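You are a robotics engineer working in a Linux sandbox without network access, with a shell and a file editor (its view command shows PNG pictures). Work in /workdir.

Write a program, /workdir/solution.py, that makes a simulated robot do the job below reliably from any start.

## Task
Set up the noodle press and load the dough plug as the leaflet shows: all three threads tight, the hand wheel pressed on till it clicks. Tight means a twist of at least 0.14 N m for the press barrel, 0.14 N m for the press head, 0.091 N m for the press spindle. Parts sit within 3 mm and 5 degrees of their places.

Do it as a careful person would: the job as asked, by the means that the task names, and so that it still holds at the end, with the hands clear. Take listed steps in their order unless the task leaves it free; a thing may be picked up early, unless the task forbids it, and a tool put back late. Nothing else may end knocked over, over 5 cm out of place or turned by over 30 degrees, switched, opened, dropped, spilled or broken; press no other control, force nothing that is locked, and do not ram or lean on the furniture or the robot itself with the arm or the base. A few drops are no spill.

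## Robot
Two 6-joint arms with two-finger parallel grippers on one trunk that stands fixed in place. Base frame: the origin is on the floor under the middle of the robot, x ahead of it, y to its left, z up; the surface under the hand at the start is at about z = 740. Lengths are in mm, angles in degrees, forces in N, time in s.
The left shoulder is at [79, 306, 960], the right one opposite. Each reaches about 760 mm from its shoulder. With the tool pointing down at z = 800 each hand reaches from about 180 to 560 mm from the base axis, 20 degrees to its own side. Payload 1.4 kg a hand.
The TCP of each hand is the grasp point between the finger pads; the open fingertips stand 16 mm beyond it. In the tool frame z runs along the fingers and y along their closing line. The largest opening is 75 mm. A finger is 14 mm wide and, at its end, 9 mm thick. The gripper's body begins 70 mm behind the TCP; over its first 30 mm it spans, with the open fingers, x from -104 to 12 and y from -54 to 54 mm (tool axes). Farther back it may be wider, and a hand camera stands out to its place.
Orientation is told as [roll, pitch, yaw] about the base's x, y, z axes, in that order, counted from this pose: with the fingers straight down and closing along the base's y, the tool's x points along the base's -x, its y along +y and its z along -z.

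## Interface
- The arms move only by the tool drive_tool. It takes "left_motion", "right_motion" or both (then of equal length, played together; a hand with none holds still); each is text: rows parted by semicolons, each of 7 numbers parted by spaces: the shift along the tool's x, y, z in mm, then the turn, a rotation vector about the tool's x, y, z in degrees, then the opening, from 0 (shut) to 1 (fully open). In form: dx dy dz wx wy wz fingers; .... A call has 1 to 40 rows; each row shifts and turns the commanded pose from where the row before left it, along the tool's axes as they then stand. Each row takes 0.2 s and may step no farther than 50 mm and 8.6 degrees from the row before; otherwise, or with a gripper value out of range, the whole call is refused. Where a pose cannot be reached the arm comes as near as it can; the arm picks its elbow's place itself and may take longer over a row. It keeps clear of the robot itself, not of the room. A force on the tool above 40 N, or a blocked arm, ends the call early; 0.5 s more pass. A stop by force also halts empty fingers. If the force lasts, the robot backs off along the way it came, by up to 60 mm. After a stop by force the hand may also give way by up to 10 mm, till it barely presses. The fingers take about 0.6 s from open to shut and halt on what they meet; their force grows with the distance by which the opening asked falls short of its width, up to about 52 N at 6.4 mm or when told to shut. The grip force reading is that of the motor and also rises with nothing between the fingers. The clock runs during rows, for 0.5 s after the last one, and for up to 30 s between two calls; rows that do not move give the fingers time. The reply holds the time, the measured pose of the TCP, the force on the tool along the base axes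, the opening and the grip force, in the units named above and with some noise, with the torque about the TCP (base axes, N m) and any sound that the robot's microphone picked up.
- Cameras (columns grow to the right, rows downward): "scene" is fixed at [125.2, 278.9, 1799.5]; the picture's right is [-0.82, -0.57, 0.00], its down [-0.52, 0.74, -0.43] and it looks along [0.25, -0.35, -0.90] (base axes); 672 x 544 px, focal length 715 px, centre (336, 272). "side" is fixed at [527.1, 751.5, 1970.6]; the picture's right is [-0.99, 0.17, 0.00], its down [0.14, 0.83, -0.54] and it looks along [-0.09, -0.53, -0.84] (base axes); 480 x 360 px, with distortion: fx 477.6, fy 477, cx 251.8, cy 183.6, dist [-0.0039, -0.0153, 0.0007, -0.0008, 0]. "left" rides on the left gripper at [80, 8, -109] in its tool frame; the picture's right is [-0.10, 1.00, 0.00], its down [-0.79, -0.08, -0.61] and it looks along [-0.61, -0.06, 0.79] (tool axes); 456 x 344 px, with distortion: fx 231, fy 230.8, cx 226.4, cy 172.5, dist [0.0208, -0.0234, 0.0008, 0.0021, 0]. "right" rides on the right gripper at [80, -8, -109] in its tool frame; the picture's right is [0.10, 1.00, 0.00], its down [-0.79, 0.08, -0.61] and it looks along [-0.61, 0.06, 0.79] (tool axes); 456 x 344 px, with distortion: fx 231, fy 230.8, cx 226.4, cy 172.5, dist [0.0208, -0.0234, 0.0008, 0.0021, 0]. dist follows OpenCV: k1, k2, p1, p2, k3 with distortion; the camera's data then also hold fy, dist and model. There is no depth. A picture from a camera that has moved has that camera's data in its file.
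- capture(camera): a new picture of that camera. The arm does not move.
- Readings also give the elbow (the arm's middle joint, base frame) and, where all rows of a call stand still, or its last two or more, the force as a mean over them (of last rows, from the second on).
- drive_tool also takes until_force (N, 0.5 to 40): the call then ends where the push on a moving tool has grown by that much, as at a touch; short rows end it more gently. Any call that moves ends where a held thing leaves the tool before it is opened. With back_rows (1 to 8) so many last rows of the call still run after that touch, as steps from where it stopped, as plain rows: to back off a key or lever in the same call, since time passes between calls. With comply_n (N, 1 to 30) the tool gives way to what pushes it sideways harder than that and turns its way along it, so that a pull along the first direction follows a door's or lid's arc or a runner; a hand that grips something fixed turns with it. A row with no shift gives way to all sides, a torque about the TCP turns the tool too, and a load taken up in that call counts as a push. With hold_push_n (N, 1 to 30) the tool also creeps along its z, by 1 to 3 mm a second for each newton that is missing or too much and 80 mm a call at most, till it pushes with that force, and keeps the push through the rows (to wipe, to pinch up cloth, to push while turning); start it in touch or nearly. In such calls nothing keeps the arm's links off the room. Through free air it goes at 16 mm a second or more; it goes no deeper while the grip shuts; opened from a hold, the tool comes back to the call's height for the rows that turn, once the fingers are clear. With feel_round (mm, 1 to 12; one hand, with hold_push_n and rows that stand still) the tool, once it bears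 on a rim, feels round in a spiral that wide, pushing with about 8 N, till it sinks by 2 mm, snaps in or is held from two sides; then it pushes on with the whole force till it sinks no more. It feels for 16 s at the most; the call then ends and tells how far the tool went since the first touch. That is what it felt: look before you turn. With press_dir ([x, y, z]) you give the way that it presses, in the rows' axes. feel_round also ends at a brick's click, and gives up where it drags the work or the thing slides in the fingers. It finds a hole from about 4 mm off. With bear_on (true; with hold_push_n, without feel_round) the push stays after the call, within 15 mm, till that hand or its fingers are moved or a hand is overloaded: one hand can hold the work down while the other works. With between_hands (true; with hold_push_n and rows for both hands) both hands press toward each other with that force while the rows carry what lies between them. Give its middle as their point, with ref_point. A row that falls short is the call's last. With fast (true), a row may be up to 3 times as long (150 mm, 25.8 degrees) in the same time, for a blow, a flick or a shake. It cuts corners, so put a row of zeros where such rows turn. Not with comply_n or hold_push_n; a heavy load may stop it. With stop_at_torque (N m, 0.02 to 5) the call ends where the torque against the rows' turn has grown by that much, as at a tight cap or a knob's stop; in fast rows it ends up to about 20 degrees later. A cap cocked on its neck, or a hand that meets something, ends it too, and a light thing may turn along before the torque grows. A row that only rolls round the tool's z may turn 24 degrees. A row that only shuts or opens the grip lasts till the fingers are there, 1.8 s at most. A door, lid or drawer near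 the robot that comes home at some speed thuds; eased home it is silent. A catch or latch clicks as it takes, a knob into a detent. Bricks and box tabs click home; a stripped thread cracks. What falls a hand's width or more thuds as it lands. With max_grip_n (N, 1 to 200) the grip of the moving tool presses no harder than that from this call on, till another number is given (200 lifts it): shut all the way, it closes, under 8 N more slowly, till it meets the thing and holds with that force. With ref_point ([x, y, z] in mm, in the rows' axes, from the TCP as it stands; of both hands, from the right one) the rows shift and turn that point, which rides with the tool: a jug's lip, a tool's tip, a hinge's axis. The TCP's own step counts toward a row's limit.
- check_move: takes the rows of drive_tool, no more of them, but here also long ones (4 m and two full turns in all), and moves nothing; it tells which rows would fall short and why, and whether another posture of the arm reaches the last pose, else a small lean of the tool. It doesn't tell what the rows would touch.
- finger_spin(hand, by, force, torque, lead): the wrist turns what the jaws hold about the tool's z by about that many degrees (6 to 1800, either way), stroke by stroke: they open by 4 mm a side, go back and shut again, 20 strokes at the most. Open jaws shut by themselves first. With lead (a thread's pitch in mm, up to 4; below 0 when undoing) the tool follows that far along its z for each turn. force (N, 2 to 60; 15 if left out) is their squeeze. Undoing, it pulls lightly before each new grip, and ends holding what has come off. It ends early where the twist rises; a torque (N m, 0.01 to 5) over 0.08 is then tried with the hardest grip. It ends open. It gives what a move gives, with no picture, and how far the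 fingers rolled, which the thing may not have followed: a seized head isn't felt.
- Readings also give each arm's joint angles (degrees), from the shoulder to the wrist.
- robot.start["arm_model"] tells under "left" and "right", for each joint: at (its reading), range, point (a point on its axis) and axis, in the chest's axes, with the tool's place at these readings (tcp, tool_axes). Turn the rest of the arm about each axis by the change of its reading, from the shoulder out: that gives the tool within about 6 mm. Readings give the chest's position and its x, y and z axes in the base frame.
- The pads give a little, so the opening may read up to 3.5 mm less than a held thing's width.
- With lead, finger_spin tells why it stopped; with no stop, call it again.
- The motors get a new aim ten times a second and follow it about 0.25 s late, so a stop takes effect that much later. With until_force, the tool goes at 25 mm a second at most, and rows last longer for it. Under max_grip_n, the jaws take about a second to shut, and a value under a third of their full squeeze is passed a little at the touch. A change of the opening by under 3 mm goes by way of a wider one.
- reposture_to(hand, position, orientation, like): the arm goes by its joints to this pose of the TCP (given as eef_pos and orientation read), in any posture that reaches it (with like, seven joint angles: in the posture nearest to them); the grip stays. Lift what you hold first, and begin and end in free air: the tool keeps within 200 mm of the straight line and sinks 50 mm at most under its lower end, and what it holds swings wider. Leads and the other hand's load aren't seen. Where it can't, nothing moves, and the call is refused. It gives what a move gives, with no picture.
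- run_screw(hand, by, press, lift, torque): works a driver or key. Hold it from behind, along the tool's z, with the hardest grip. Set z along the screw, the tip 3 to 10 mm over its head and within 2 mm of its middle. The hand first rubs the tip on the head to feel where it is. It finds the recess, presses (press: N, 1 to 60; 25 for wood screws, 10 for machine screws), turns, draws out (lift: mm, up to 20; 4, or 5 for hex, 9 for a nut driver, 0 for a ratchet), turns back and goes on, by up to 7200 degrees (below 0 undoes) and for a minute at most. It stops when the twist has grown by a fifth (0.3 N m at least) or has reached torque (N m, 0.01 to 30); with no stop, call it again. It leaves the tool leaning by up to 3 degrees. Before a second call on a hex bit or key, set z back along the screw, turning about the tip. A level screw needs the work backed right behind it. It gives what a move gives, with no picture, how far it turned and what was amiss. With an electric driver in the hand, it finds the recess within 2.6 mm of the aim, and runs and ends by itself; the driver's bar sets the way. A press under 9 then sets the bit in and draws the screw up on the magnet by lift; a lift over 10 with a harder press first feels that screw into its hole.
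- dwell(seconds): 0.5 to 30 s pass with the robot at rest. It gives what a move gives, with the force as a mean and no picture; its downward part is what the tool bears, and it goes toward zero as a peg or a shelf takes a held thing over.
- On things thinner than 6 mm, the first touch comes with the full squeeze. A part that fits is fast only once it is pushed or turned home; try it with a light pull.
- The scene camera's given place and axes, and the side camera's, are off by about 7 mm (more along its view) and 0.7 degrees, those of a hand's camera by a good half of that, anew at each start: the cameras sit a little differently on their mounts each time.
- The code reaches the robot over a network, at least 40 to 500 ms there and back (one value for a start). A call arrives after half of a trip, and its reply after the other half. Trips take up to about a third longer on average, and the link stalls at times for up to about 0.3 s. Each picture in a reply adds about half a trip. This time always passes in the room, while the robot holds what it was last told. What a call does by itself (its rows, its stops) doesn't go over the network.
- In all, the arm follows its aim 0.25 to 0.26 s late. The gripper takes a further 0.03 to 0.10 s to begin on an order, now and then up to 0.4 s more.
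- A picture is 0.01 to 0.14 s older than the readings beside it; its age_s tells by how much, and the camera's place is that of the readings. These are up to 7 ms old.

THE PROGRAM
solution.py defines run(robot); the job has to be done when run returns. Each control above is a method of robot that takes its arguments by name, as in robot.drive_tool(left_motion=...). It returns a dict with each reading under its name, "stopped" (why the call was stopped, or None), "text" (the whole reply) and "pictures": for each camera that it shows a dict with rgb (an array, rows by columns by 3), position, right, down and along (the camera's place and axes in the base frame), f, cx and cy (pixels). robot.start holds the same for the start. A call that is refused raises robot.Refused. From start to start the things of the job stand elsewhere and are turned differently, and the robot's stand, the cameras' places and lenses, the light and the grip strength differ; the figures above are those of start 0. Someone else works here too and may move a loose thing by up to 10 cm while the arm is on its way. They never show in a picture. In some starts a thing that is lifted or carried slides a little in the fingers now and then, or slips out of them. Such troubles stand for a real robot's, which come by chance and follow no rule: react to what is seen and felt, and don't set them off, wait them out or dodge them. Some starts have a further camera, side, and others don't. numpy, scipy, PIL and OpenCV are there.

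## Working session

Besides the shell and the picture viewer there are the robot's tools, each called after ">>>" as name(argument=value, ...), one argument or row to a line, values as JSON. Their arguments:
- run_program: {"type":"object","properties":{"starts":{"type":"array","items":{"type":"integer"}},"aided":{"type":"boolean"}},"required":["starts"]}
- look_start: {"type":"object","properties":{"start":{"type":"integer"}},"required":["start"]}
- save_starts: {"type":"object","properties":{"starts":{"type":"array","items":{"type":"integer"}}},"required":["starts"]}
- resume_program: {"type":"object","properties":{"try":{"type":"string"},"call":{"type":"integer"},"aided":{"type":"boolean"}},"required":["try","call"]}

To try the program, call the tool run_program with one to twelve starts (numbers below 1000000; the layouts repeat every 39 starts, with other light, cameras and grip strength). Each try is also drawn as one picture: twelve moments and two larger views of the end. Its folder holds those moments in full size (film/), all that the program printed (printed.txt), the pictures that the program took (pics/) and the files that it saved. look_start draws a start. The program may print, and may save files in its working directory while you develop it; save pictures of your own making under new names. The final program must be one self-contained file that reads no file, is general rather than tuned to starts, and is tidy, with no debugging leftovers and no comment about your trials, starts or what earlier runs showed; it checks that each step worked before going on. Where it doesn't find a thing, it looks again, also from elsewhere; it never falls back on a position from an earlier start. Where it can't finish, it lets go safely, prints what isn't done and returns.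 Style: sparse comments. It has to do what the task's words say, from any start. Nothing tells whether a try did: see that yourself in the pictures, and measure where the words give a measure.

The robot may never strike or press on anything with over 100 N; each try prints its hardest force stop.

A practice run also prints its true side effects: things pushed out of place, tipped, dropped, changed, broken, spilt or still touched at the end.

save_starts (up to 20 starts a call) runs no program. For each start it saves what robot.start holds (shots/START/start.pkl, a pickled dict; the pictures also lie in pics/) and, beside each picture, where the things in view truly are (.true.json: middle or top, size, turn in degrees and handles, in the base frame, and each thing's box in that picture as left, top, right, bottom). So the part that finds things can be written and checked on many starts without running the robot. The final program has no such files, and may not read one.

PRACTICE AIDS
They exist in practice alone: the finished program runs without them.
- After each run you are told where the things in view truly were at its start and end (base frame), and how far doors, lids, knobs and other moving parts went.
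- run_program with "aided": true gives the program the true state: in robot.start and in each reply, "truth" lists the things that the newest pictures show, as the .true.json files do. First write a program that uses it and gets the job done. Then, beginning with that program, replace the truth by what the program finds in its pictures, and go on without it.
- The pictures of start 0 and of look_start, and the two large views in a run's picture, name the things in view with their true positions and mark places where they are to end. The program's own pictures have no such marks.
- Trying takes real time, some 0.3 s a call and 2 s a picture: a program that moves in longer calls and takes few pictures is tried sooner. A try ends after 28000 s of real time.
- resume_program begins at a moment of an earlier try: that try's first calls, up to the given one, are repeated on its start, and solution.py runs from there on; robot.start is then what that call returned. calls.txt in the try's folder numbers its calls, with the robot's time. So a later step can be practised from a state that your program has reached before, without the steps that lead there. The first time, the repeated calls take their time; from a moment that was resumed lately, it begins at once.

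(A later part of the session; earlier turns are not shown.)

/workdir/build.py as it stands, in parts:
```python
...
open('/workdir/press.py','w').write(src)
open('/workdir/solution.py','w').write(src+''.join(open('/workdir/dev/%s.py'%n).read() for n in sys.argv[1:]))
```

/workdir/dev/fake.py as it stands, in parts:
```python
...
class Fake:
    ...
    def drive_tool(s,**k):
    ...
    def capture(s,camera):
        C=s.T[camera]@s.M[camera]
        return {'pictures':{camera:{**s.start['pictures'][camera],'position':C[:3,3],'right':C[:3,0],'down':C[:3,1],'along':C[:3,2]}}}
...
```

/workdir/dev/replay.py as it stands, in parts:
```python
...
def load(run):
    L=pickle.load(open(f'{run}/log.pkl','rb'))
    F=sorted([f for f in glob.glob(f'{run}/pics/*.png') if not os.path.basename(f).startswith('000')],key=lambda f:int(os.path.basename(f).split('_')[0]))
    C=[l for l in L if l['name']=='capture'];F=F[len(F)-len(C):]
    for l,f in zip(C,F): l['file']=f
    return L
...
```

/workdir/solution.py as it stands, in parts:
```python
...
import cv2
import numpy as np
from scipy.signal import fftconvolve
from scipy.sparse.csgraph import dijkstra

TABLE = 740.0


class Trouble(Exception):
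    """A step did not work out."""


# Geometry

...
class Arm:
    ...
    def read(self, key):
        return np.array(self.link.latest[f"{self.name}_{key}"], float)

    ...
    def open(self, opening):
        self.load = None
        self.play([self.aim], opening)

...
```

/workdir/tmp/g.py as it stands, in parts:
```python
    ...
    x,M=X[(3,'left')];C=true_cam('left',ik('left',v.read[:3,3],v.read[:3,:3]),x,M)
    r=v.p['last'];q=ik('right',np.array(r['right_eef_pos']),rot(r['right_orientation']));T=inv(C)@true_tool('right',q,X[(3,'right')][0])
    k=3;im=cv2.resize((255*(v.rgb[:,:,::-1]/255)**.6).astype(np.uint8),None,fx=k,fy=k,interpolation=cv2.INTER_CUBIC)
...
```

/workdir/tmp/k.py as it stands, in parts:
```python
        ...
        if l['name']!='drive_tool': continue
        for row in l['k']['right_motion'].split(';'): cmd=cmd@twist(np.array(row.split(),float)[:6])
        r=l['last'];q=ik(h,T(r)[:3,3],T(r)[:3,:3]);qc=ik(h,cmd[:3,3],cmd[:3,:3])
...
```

View /workdir/runs/028_start0/film.png

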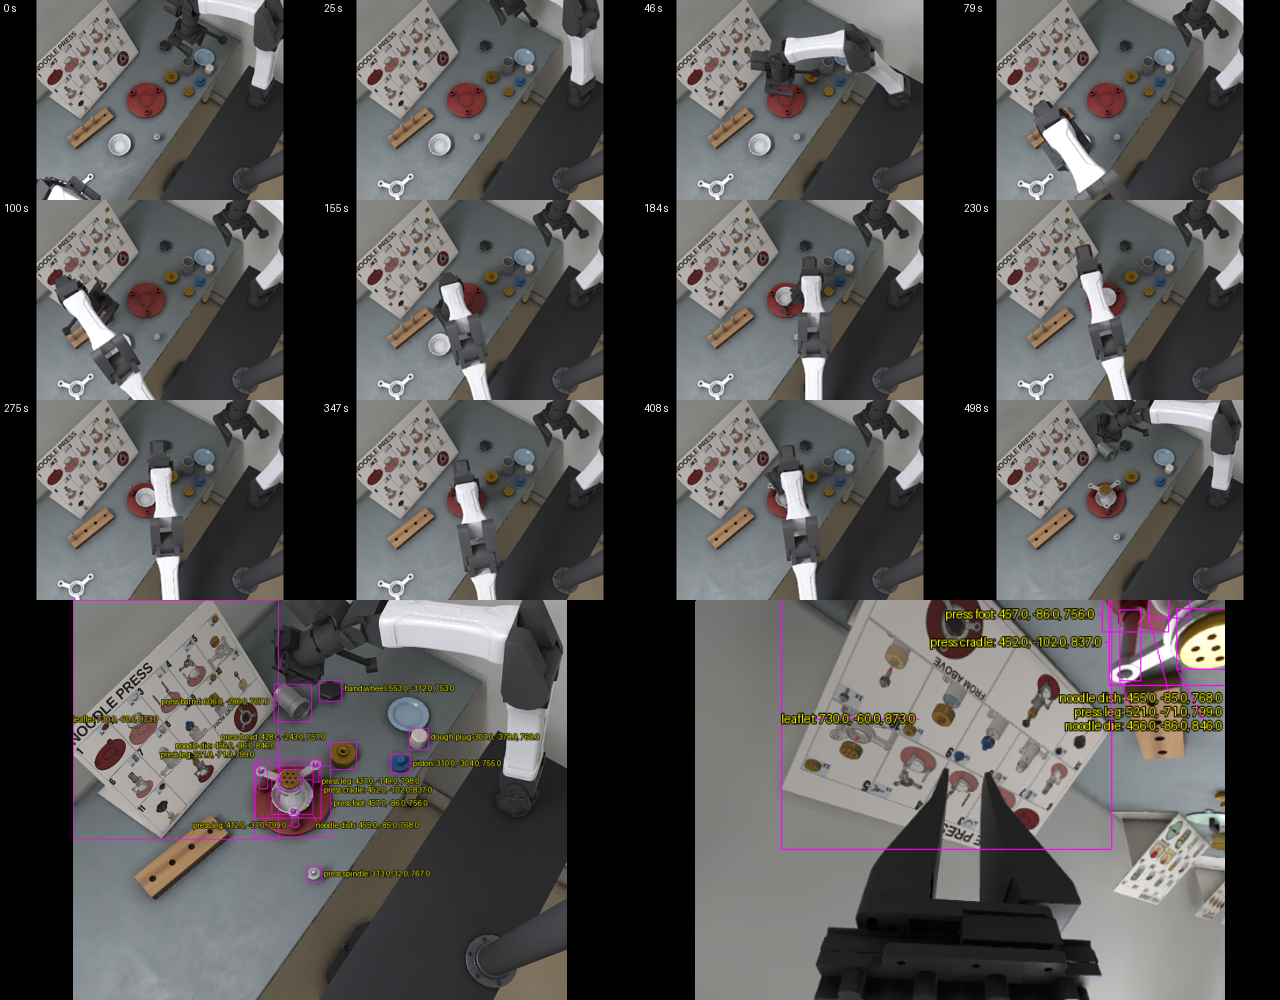

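```bash
cd /workdir; python - <<'EOF'
import pickle,numpy as np
L=pickle.load(open('runs/028_start5/log.pkl','rb'))
for n in (231,232,233,235): print(n,{k:v for k,v in L[n]['k'].items() if 'motion' not in k},L[n]['r']['right_eef_pos'],L[n]['r']['right_orientation'],L[n]['r']['right_grasp_force'],L[n]['r'].get('heard'))
m=L[235]['k']['right_motion'];print(m.replace(';','\n'))
open('solution.py','w').write('''
import numpy as np
ROWS=%r
def run(robot):
    rows=[np.array(r.split(),float) for r in ROWS.split(';')]
    for i,r in enumerate(rows[:14]):
        x=robot.drive_tool(right_motion=';'.join([' '.join('%%.3f'%%v for v in r/3)]*3))
        p=robot.capture(camera='right')
        b=[t for t in p['truth'] if t['name']=='press barrel']
        print(i,x['t'],x['right_eef_pos'],x['right_grip_width'],x['right_grasp_force'],x['stopped'],b and (b[0]['centre'],b[0]['tilt']))
        if x['stopped']: break
'''%m)
EOF
```

```text
231 {'max_grip_n': 26} [388.7, -130.1, 801.5] [1.1, -13.0, 28.0] 22.5 None
232 {} [388.7, -130.2, 801.5] [1.1, -13.0, 28.0] 22.8 None
233 {} [383.4, -133.5, 830.1] [1.2, -11.5, 28.0] 22.2 None
235 {} [440.9, -38.4, 945.8] [-0.2, -30.7, 38.2] 0.0 None
-13.199 4.474 -7.766 -0.162 -1.871 -0.981 0.000
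-26.290 10.669 -14.365 -0.443 -3.753 -2.139 0.000
-28.937 12.218 -16.193 -0.563 -4.147 -2.329 0.000
-28.741 12.470 -16.299 -0.633 -4.124 -2.270 0.000
-28.603 12.673 -16.418 -0.697 -4.108 -2.207 0.000
-28.489 12.810 -16.531 -0.757 -4.096 -2.140 0.000
-18.643 8.272 -10.546 -0.521 -2.657 -1.350 0.000
-4.366 1.886 -2.361 -0.123 -0.613 -0.308 0.000
8.118 9.201 4.023 -0.898 2.384 -1.084 0.000
17.975 20.338 8.355 -1.942 5.358 -2.519 0.000
18.877 22.138 9.075 -2.018 5.949 -2.908 0.000
17.652 21.628 8.942 -1.862 5.955 -2.999 0.000
10.605 13.829 5.978 -1.122 3.879 -1.986 0.000
2.300 3.178 1.448 -0.249 0.896 -0.462 0.000
-0.000 0.000 -0.000 0.000 0.000 0.000 0.000
-0.000 0.000 -0.000 0.000 0.000 0.000 0.000
-0.000 0.000 -0.000 0.000 0.000 0.000 0.000
```

>>> resume_program(
  try="028_start5",
  call=234,
  aided=true,
)

```text
start 5: the program ran to its end; ended at 479 s after 2 calls; force stops 0; side effects: none; picture: runs/029_start5/film.png
truly, at the start (base frame, mm): press foot middle [354.0, 15.0, 756.0], turned -91.0 degrees; noodle dish middle [293.0, 185.0, 754.0], turned -109.0 degrees; press leg middle [521.0, 278.0, 790.0], turned -92.0 degrees; press leg middle [520.0, 228.0, 790.0], turned -92.0 degrees; press leg middle [518.0, 178.0, 790.0], turned -92.0 degrees; press cradle middle [334.0, 350.0, 748.0], turned 132.0 degrees; noodle die middle [454.0, -335.0, 749.0], turned 26.0 degrees; dough plug middle [443.0, -223.0, 760.0], turned -62.0 degrees; piston middle [535.0, 57.0, 755.0], turned 0.0 degrees; press barrel middle [391.0, -137.0, 778.0], turned -8.0 degrees; press head middle [501.0, -103.0, 757.0], turned -67.0 degrees; press spindle middle [546.0, 387.0, 767.0], turned 59.0 degrees; hand wheel middle [401.0, 166.0, 753.0],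 turned 164.0 degrees; chilli paste pot middle [294.0, 605.0, 753.0], turned -90.0 degrees; pot cap middle [384.0, 605.0, 745.0], turned -90.0 degrees; dough saucer middle [314.0, -330.0, 747.0], turned -90.0 degrees
truly, at the end (base frame, mm): press foot middle [354.0, 15.0, 756.0], turned -91.0 degrees; noodle dish middle [354.0, 16.0, 768.0], turned -89.0 degrees; press leg middle [322.0, 73.0, 798.0], turned -122.0 degrees; press leg middle [320.0, -41.0, 798.0], turned -102.0 degrees; press leg middle [420.0, 14.0, 798.0], turned -42.0 degrees; press cradle middle [346.0, 29.0, 837.0], turned 28.0 degrees; noodle die middle [354.0, 14.0, 846.0], turned 74.0 degrees; dough plug middle [443.0, -223.0, 760.0], turned -62.0 degrees; piston middle [535.0, 57.0, 755.0], turned 0.0 degrees; press barrel middle [390.0, -139.0, 778.0], turned -3.0 degrees; press head middle [501.0, -103.0, 757.0], turned -67.0 degrees; press spindle middle [546.0, 387.0, 767.0], turned 59.0 degrees; hand wheel middle [401.0, 166.0, 753.0], turned 164.0 degrees; dough saucer middle [314.0, -330.0, 747.0], turned -90.0 degrees; chilli paste pot middle [294.0, 605.0, 753.0], turned -90.0 degrees; leaflet middle [688.0, 40.0, 873.0], turned -90.0 degrees
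0 478.8 [396.1, -124.1, 848.5] 24.9 0.1 stopped in row 3 (right hand): the held thing left the tool; the commanded pose is now the measured one ([390.0, -139.0, 778.0], 0)
```

```bash
cd /workdir; python - <<'EOF'
s=open('solution.py').read()
s=s.replace("    for i,r in","    x=robot.drive_tool(right_motion='0 0 0 0 0 0 0;0 0 0 0 0 0 0',max_grip_n=200);print(x['right_grasp_force'],x['right_grip_width'])\n    for i,r in")
open('solution.py','w').write(s)
EOF
```

```text
(no output)
```

>>> resume_program(
  try="028_start5",
  call=234,
  aided=true,
)

```text
start 5: the program ran to its end; ended at 480 s after 3 calls; force stops 0; side effects: none; picture: runs/030_start5/film.png
truly, at the start (base frame, mm): press foot middle [354.0, 15.0, 756.0], turned -91.0 degrees; noodle dish middle [293.0, 185.0, 754.0], turned -109.0 degrees; press leg middle [521.0, 278.0, 790.0], turned -92.0 degrees; press leg middle [520.0, 228.0, 790.0], turned -92.0 degrees; press leg middle [518.0, 178.0, 790.0], turned -92.0 degrees; press cradle middle [334.0, 350.0, 748.0], turned 132.0 degrees; noodle die middle [454.0, -335.0, 749.0], turned 26.0 degrees; dough plug middle [443.0, -223.0, 760.0], turned -62.0 degrees; piston middle [535.0, 57.0, 755.0], turned 0.0 degrees; press barrel middle [391.0, -137.0, 778.0], turned -8.0 degrees; press head middle [501.0, -103.0, 757.0], turned -67.0 degrees; press spindle middle [546.0, 387.0, 767.0], turned 59.0 degrees; hand wheel middle [401.0, 166.0, 753.0], turned 164.0 degrees; chilli paste pot middle [294.0, 605.0, 753.0], turned -90.0 degrees; pot cap middle [384.0, 605.0, 745.0], turned -90.0 degrees; dough saucer middle [314.0, -330.0, 747.0], turned -90.0 degrees
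truly, at the end (base frame, mm): press foot middle [354.0, 15.0, 756.0], turned -91.0 degrees; noodle dish middle [354.0, 16.0, 768.0], turned -89.0 degrees; press leg middle [322.0, 73.0, 798.0], turned -122.0 degrees; press leg middle [320.0, -41.0, 798.0], turned -102.0 degrees; press leg middle [420.0, 14.0, 798.0], turned -42.0 degrees; press cradle middle [346.0, 29.0, 837.0], turned 28.0 degrees; noodle die middle [354.0, 14.0, 846.0], turned 74.0 degrees; dough plug middle [443.0, -223.0, 760.0], turned -62.0 degrees; piston middle [535.0, 57.0, 755.0], turned 0.0 degrees; press barrel middle [384.0, -141.0, 778.0], turned -6.0 degrees; press head middle [501.0, -103.0, 757.0], turned -67.0 degrees; press spindle middle [546.0, 387.0, 767.0], turned 59.0 degrees; hand wheel middle [401.0, 166.0, 753.0], turned 164.0 degrees; dough saucer middle [314.0, -330.0, 747.0], turned -90.0 degrees; chilli paste pot middle [294.0, 605.0, 753.0], turned -90.0 degrees; leaflet middle [688.0, 40.0, 873.0], turned -90.0 degrees
56.1 48.7
0 479.9 [395.9, -122.8, 847.9] 0.1 43.5 stopped in row 3 (right hand): the held thing left the tool; the commanded pose is now the measured one ([384.0, -141.0, 778.0], 0)
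```

```bash
cd /workdir; ls; wc -l src/*.py dev/*.py; cat build.py; ls runs | tail -20
```

```text
build.py
dev
mont.py
pics
press.py
runs
shots
solution.py
src
start0
tmp
   110 src/a_geometry.py
   118 src/b_shapes.py
   184 src/c_vision.py
   241 src/d_arm.py
   121 src/e_scene.py
   241 src/f_finding.py
   133 src/g_plan.py
   256 src/h_job.py
    96 dev/arm.py
    24 dev/calib.py
    34 dev/data.py
     4 dev/ed.py
    43 dev/ex.py
    25 dev/exp1.py
    22 dev/fake.py
    31 dev/hand.py
    25 dev/hook.py
    35 dev/kin.py
    54 dev/lib.py
    51 dev/replay.py
    46 dev/shapefit.py
    29 dev/shapes.py
    50 dev/trace.py
   158 dev/vis.py
    28 dev/wraps.py
  2159 total
import glob,sys
src=''.join(open(f).read() for f in sorted(glob.glob('/workdir/src/*.py')))
open('/workdir/press.py','w').write(src)
open('/workdir/solution.py','w').write(src+''.join(open('/workdir/dev/%s.py'%n).read() for n in sys.argv[1:]))
021_start36
021_start5
021_start8
022_start5
023_start114
023_start17
023_start25
023_start26
023_start70
023_start86
024_start3
025_start3
026_start3
027_start0
027_start3
028_start0
028_start3
028_start5
029_start5
030_start5
```

```bash
cd /workdir; cat src/a_geometry.py src/b_shapes.py src/c_vision.py
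```

```text
"""Sets up the noodle press and loads the dough plug, guided by the two hand cameras.

Poses are 4x4 matrices in the base frame. Lengths are in mm, angles in degrees.
"""
import itertools
import math
from dataclasses import dataclass

import cv2
import numpy as np
from scipy.signal import fftconvolve
from scipy.sparse.csgraph import dijkstra

TABLE = 740.0


class Trouble(Exception):
    """A step did not work out."""


# Geometry

def shift(x=0.0, y=0.0, z=0.0):
    return np.array([[1.0, 0, 0, x], [0, 1, 0, y], [0, 0, 1, z], [0, 0, 0, 1]])


def cos_sin(angle):
    return math.cos(math.radians(angle)), math.sin(math.radians(angle))


def rx(angle):
    c, s = cos_sin(angle)
    return np.array([[1.0, 0, 0, 0], [0, c, -s, 0], [0, s, c, 0], [0, 0, 0, 1]])


def ry(angle):
    c, s = cos_sin(angle)
    return np.array([[c, 0, s, 0], [0, 1.0, 0, 0], [-s, 0, c, 0], [0, 0, 0, 1]])


def rz(angle):
    c, s = cos_sin(angle)
    return np.array([[c, -s, 0, 0], [s, c, 0, 0], [0, 0, 1.0, 0], [0, 0, 0, 1]])


def pose(axes, origin):
    result = shift(*origin)
    result[:3, :3] = axes
    return result


def inv(a):
    return pose(a[:3, :3].T, -a[:3, :3].T @ a[:3, 3])


def apply(a, points):
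    return np.asarray(points) @ a[:3, :3].T + a[:3, 3]


def twist(step):
    """The pose given by a shift and a rotation vector."""
    return pose(cv2.Rodrigues(np.radians(np.asarray(step[3:], float)))[0], step[:3])


def untwist(a):
    return np.concatenate([a[:3, 3], np.degrees(cv2.Rodrigues(a[:3, :3])[0].ravel())])


def blend(a, b, share):
    return a @ twist(share * untwist(inv(a) @ b))


def norm(v):
    return np.linalg.norm(v, axis=-1)


def unit(v):
    return v / (norm(v)[..., None] + 1e-12)


def angle_of(x, y):
    return math.degrees(math.atan2(y, x))


def heading(a):
    return angle_of(a[0, 0], a[1, 0])


def lean(a):
    return angle_of(a[2, 2], norm(a[:2, 2]))


def upright(a):
    return shift(*a[:3, 3]) @ rz(heading(a))


def apart(a, b):
    return norm(a[:2, 3] - b[:2, 3])


def circle(radius, count, phase=0.0):
    angles = np.radians(phase + np.arange(count) * 360 / count)
    return np.c_[radius * np.cos(angles), radius * np.sin(angles)]


def hand(yaw, tilt=0.0, roll=0.0):
    """Fingers down, then tilted so that they point a little toward yaw."""
    return rz(yaw) @ ry(-tilt) @ rx(roll) @ ry(180)


# Shapes

SOFT = "soft"


class Shape:
    """Turned bodies (x, y, profile) and flat slabs (outline, bottom, top).

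    A profile runs up the outside and down the inside as (r, z); a SOFT corner shows no edge.
    """

    def __init__(self, bodies, slabs=(), posts=(), period=0):
        self.period = period
        self.slabs = [(np.array(outline, float), low, high) for outline, low, high in slabs]
        self.cones = np.array([[x, y, *a[:2], *b[:2]]
                               for x, y, profile in bodies for a, b in zip(profile, profile[1:])], float)
        rows = []
        for x, y, profile in bodies:
            for r, z in (corner for corner in profile if len(corner) == 2 and corner[0] > 0):
                rows += [[x + r * c, y + r * s, z, -s, c, 0, 0, 0, 0]
                         for c, s in circle(1, int(np.clip(r * 2.5, 16, 130)), 1)]
        for outline, low, high in self.slabs:
            for a, b in zip(outline, np.roll(outline, -1, 0)):
                count, (c, s) = int(norm(b - a) / 3) + 1, unit(b - a)
                for x, y in a + (b - a) * (np.arange(count)[:, None] + 0.5) / count:
                    rows += [[x, y, high, c, s, 0, -s, c, 0], [x, y, low, c, s, 0, s, -c, 0]]
        self.points, self.tangents, self.facing = np.hsplit(np.array(rows), 3)
        rising = self.cones[self.cones[:, 5] > self.cones[:, 3]]
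        self.flanks = np.array([[*cone, (i + 0.5) / count, side] for cone in rising
                                for count in [int((cone[5] - cone[3]) / 2)]
                                for i in range(count) for side in (1, -1)])
        self.posts = np.array([[x, y, max(r0, r1), z0, z1] for x, y, r0, z0, r1, z1 in rising] + list(posts))
        self.height = self.posts[:, 4].max()
        self.radius = (norm(self.posts[:, :2]) + self.posts[:, 2]).max()
        self.hull = np.array([[x + u, y + v, z] for x, y, r, *levels in self.posts
                              for u, v in circle(r, int(r / 4) + 3) for z in levels])

    def edges(self, eye):
        """Points and tangents of the corners and of the outline as seen from the eye."""
        x, y, r0, z0, r1, z1, share, side = self.flanks.T
        r, z = r0 + (r1 - r0) * share, z0 + (z1 - z0) * share
        graze = (r + (r1 - r0) / (z1 - z0) * (eye[2] - z)) / np.hypot(eye[0] - x, eye[1] - y)
        a = np.arctan2(eye[1] - y, eye[0] - x) + side * np.arccos(np.clip(graze, -1, 1))
        points = np.c_[x + r * np.cos(a), y + r * np.sin(a), z]
        tangents = unit(np.c_[(r1 - r0) * np.cos(a), (r1 - r0) * np.sin(a), z1 - z0])
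        shown = np.r_[((eye - self.points) * self.facing).sum(1) >= 0, abs(graze) < 0.9]
        return np.vstack([self.points, points])[shown], np.vstack([self.tangents, tangents])[shown]

    def hides(self, points, eye, near=0.6):
        """Which of the points the shape hides from the eye."""
        rays = unit(eye - points)
        x, y, r0, z0, r1, z1 = self.cones.T
        px, py, pz = points[:, :1] - x, points[:, 1:2] - y, points[:, 2:]
        dx, dy, dz = np.hsplit(rays, 3)
        flat = z0 == z1
        slope = (r1 - r0) / np.where(flat, 1, z1 - z0)
        r = r0 + slope * (pz - z0)
        a, b = dx * dx + dy * dy - (slope * dz) ** 2, px * dx + py * dy - r * slope * dz
        with np.errstate(all="ignore"):
            root = np.sqrt(b * b - a * (px * px + py * py - r * r))
            t = (z0 - pz) / dz
            r = np.hypot(px + t * dx, py + t * dy)
            hit = flat & (t > near) & ((r - r0) * (r - r1) <= 0)
            for t in ((root - b) / a, (-root - b) / a):
                hit |= ~flat & (t > near) & ((pz + t * dz - z0) * (pz + t * dz - z1) <= 0)
            hit = hit.any(1)
            for outline, _, high in self.slabs:
                t = (high - points[:, 2]) / rays[:, 2]
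                p = (points + t[:, None] * rays)[:, None, :2] - outline
                e = np.roll(outline, -1, 0) - outline
                crossed = (p[..., 1] * (p[..., 1] - e[:, 1]) < 0) & (p[..., 0] < e[:, 0] * p[..., 1] / e[:, 1])
                hit |= (t > near) & (crossed.sum(1) % 2 == 1)
        return hit


def turned(*profile):
    return Shape([(0, 0, profile)])


def box(x0, x1, half):
    return np.array([[x0, -half], [x1, -half], [x1, half], [x0, half]], float)


SOCKETS = circle(66, 3)
RACK_HOLES = np.array([[-75, 0], [-25, 0], [25, 0], [75, 0]])
SHAPES = {
    "foot": Shape(
        [(0, 0, [(85, 0, SOFT), (85, 12), (83, 14, SOFT), (36, 14, SOFT), (36, 18), (32.5, 18),
                 (32.5, 14, SOFT), (0, 14)])]
        + [(x, y, [(11.7, 14), (11.7, 32), (7.8, 32, SOFT), (6.3, 30.6), (6.3, 14, SOFT)]) for x, y in SOCKETS],
        period=120),
    "dish": turned((31, 0), (45.5, 27.7), (28, 5.4), (0, 5.4)),
    "leg": turned((6, 0), (6, 76), (4.4, 76, SOFT), (4.4, 83, SOFT), (2, 89), (0, 89)),
    "cradle": Shape(
        [(0, 0, [(30, 0), (30, 8), (24.8, 8, SOFT), (24.8, 17), (21.5, 17), (21.5, 7.5, SOFT), (16.8, 7.5),
                 (16.8, 0, SOFT)])]
        + [(x, y, [(12, 0), (12, 8), (4.9, 8), (4.9, 0, SOFT)]) for x, y in SOCKETS],
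        [(box(28, 58, 8) @ rz(angle)[:2, :2], 0, 8) for angle in (0, 120, 240)],
        [(x, y, 11, 0, 8) for x, y in circle(42, 3)], period=120),
    "die": turned((20, 0, SOFT), (21, 1), (21, 17), (20, 18, SOFT), (0, 18)),
    "barrel": turned((29, 0), (29, 15), (24.5, 15), (24.5, 77), (21.6, 77), (21.6, 5, SOFT)),
    "plug": turned((17, 0, SOFT), (19, 4), (19, 36), (15, 40), (0, 40)),
    "piston": turned((21, 0), (21, 11), (9, 11), (9, 28.5), (0, 30)),
    "head": turned((29, 0), (29, 24.2), (11, 24.2), (11, 34), (6.4, 34), (5.1, 32.5), (5.1, 20, SOFT)),
    "spindle": turned((4.6, 0), (4.6, 29, SOFT), (13, 29), (13, 43), (4.45, 43), (4.45, 51, SOFT), (3.2, 55),
                      (0, 55)),
    "wheel": Shape(
        [(0, 0, [(10, 0, SOFT), (10, 14, SOFT)])],
        [(circle(1, 48) * (26.3 - 2 * np.cos(np.arange(48) * np.pi / 4))[:, None], 14.15, 22.55)],
        [(0, 0, 28, 14, 27)], period=60),
    "rack": Shape(
        [(x, y, [(6.5, 20, SOFT), (7, 26)]) for x, y in RACK_HOLES], [(box(-100.5, 100.5, 30.3), 0, 26)],
        [(x, 0, 32, 0, 26) for x in range(-72, 73, 24)] + [(x, y, 9, 0, 26) for x, y in box(-93, 93, 23)],
        period=180),
    "saucer": turned((30, 0, SOFT), (50, 14), (32, 4, SOFT), (0, 4)),
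}


# Vision

FINGER_CORNERS = np.array([
    [[-43.8, 2.1, -30.1], [-8.75, 0.2, 10.45], [4.55, 0.8, 16.35], [7.4, 2.6, 12.8], [8.15, 7.05, -15.05],
     [7.6, 22.95, -51.55], [3.95, 25.65, -69.25]],
    [[-53.8, 1.85, -42.25], [-6.9, -0.85, 11.9], [4.7, 0.05, 16.0], [7.8, 1.35, 12.2], [8.05, 5.95, -14.6],
     [8.25, 23.2, -56.2], [6.65, 24.55, -64.75]]])
PALM_CORNERS = np.array([[9, -57, -67], [9, 57, -67]])


class Fingers:
    """The outline of the fingers in their hand's picture, in the tool frame."""

    def __init__(self, side, width):
        self.corners = (FINGER_CORNERS + [0, width / 2, 0]) * [[[1, side, 1]], [[1, -side, 1]]]
        self.rows = np.array([[*point, *unit(b - a)] for finger in self.corners
                              for a, b, count in zip(finger, finger[1:], (22, 7, 2, 10, 30, 12))
                              for point in a + (b - a) * np.linspace(0.1, 0.9, count)[:, None]])

    def edges(self, _eye):
        return self.rows[:, :3], self.rows[:, 3:]

    def hides(self, points, _eye):
        return np.zeros(len(points), bool)


@dataclass
class Fit:
    """A shape's pose in the camera frame, how sure it is, and how much of the outline was met."""
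    pose: np.ndarray
    information: np.ndarray
    quality: float = 0.0
    count: int = 0

    def merit(self):
        return self.quality * min(1, self.count / 30)


def camera_pose(picture):
    u, _, vt = np.linalg.svd(np.c_[picture["right"], picture["down"], picture["along"]])
    return pose(u @ vt, picture["position"])


def certainty(*spreads):
    return np.diag(1 / np.array(spreads, float) ** 2)


def hinged(information, joint):
    """Information about a pose, from that about a frame in which it stands at joint."""
    axes = joint[:3, :3]
    carried = np.block([[axes, np.radians(np.cross(joint[:3, 3], axes.T).T)], [0 * axes, axes]])
    return carried.T @ information @ carried


class View:
    """One picture of a hand camera."""

    def __init__(self, arm, picture):
        self.arm, self.rgb = arm, picture["rgb"]
        self.joints = inverse(arm.side, camera_pose(picture) @ inv(arm.given_mount))
        self.fingers = Fingers(arm.side, arm.read("grip_width"))
        self.focal = np.array([picture["f"], picture.get("fy", picture["f"])])
        self.centre = np.array([picture["cx"], picture["cy"]])
        self.distortion = np.array(picture.get("dist", np.zeros(5)), float)
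        self.size = np.array(self.rgb.shape[1::-1])
        self.image = cv2.GaussianBlur(np.sqrt(self.rgb.astype(np.float32) + 8) * 20, (0, 0), 0.6)
        self.mask_fingers()

    @property
    def pose(self):
        return self.arm.tool(self.joints) @ self.arm.mount

    def mask_fingers(self):
        mask = np.zeros(self.rgb.shape[:2], np.uint8)
        for corners in (*self.fingers.corners, PALM_CORNERS):
            top = self.project(apply(inv(self.arm.mount), corners))
            outline = np.vstack([top, [[top[-1, 0], len(mask)], [top[0, 0], len(mask)]]])
            cv2.fillPoly(mask, [np.round(outline).astype(np.int32)], 1)
        self.mask = cv2.dilate(mask, np.ones((5, 5), np.uint8))

    def project(self, points):
        p = points[..., :2] / np.maximum(points[..., 2:], 1)
        r = np.minimum((p * p).sum(-1, keepdims=True), 2.5)
        k1, k2, p1, p2, k3 = self.distortion[:5]
        p = p * (1 + r * (k1 + r * (k2 + r * k3))) + 2 * p[..., :1] * p[..., 1:] * [p1, p2] + (r + 2 * p * p) * [p2, p1]
        return p * self.focal + self.centre

    def outline(self, shape, at, others=()):
        """The visible edge points of a shape at a pose in the camera frame, their pixels and normals."""
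        eye = inv(at)[:3, 3]
        points, tangents = shape.edges(eye)
        seen = apply(at, points)
        pixels = self.project(seen)
        shown = ((pixels > 3) & (pixels < self.size - 4)).all(1) & (seen[:, 2] > 20)
        if shape is not self.fingers:
            u, v = np.round(pixels[shown]).astype(int).T
            shown[shown] = (self.mask[v, u] == 0) | (apply(self.arm.mount, seen[shown])[:, 0] > 11)
        shown[shown] = ~shape.hides(points[shown], eye)
        for other, place in others:
            back = inv(place)
            shown[shown] = ~other.hides(apply(back, seen[shown]), back[:3, 3], 1.5)
        along = self.project(seen[shown] + 0.1 * tangents[shown] @ at[:3, :3].T) - pixels[shown]
        return points[shown], pixels[shown], unit(along)[:, ::-1] * [1, -1]

    def crossings(self, pixels, normals, reach):
        """Offsets and strengths of the picture's edges along the normals."""
        steps = np.arange(-reach - 1, reach + 1.1, 0.5)
        line, along = pixels[:, None] + steps[:, None] * normals[:, None], normals[:, None, ::-1] * [1, -1]
        colours = sum(cv2.remap(self.image, np.float32(line + k * along), None, cv2.INTER_CUBIC,
                                borderMode=cv2.BORDER_REPLICATE) for k in (-1.2, 0, 1.2)) / 3
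        change = norm(colours[:, 2:] - colours[:, :-2])
        before, here, after = change[:, :-2], change[:, 1:-1], change[:, 2:]
        peak = (here > before) & (here >= after)
        offsets = steps[2:-2] + 0.25 * peak * (before - after) / np.where(peak, before - 2 * here + after, -1)
        return offsets, peak * here ** 2 / (here ** 2 + 25) * np.sqrt(here / (here + 20))

    def fit(self, shape, expected, prior, others=(), start=None, widths=(3, 2, 1.3, 0.9, 0.7)):
        """Moves a shape's outline onto the edges of the picture."""
        at = expected if start is None else start
        for width in widths:
            points, pixels, normals = self.outline(shape, at, others)
            if len(points) < 8:
                return Fit(expected, np.zeros((6, 6)))
            offsets, strengths = self.crossings(pixels, normals, int(2.5 * width + 1.5))
            seen = apply(at, points)
            slopes = np.stack([((self.project(seen + 0.1 * axis) - pixels) * normals).sum(1) * 10
                               for axis in at[:3, :3].T], 1)
            jacobian = np.c_[slopes, np.radians(np.cross(points, slopes))]
            pull, step = prior @ untwist(inv(expected) @ at), np.zeros(6)
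            for _ in range(5):
                likely = strengths * np.exp(-0.5 * ((offsets - (jacobian @ step)[:, None]) / width) ** 2)
                total = likely.sum(1) + 1e-12
                met = total / (total + 0.08)
                weighted = jacobian.T * met / max(width, 1) ** 2
                information = weighted @ jacobian
                step = np.linalg.solve(information + prior, weighted @ ((likely * offsets).sum(1) / total) - pull)
            at = at @ twist(step)
        return Fit(at, information, met.mean(), len(points))


class Chart:
    """A top view of part of the table, merged from pictures at any height above it."""
    CELL = 2.5

    def __init__(self, views, low, high):
        self.views, self.layers = views, {}
        self.grid = np.stack(np.meshgrid(*[np.arange(a, b, self.CELL) for a, b in zip(low, high)]), -1)

    def layer(self, height):
        """Edges (as complex numbers of twice their angle), colours and how well each cell was seen."""
        if height not in self.layers:
            edges, colours, total = 0, 0, 1e-6
            for view in self.views:
                back = inv(view.pose)
                seen = self.grid @ back[:3, :2].T + apply(back, [0, 0, TABLE + height])
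                pixels = np.float32(view.project(seen))
                image = cv2.remap(view.image, pixels, None, cv2.INTER_LINEAR, borderMode=cv2.BORDER_REPLICATE)
                shown = cv2.erode(cv2.remap(1 - view.mask, pixels, None, cv2.INTER_NEAREST), np.ones((3, 3)))
                weight = np.float32(shown * (seen[..., 2] > 20) * (300 / norm(seen)) ** 4)
                slope = (cv2.Sobel(image, -1, 1, 0) + 1j * cv2.Sobel(image, -1, 0, 1)) / 8
                edge = (slope * slope).sum(2)
                edges = edges + weight * edge / (abs(edge) + 3 * np.sqrt(abs(edge)) + 6)
                colours = colours + weight[..., None] * 2 * np.log(image / view.arm.table_colour)
                total = total + weight
            self.layers[height] = edges / total, colours / total[..., None], total
        return self.layers[height]

    def gather(self, values, points, weights):
        """For each cell, the weighted sum of the values at these offsets from it."""
        cells = np.round(np.asarray(points) / self.CELL).astype(int)
        half = abs(cells).max()
        kernel = np.zeros((2 * half + 1, 2 * half + 1), np.result_type(weights, np.float32))
        np.add.at(kernel, (half - cells[:, 1], half - cells[:, 0]), weights)
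        return fftconvolve(values, kernel, "same").real

    def peaks(self, score, count, spacing):
        found, score = [], score.copy()
        for _ in range(count):
            cell = np.unravel_index(score.argmax(), score.shape)
            found.append(cell)
            score[norm(self.grid - self.grid[cell]) < spacing] = -np.inf
        return found
```

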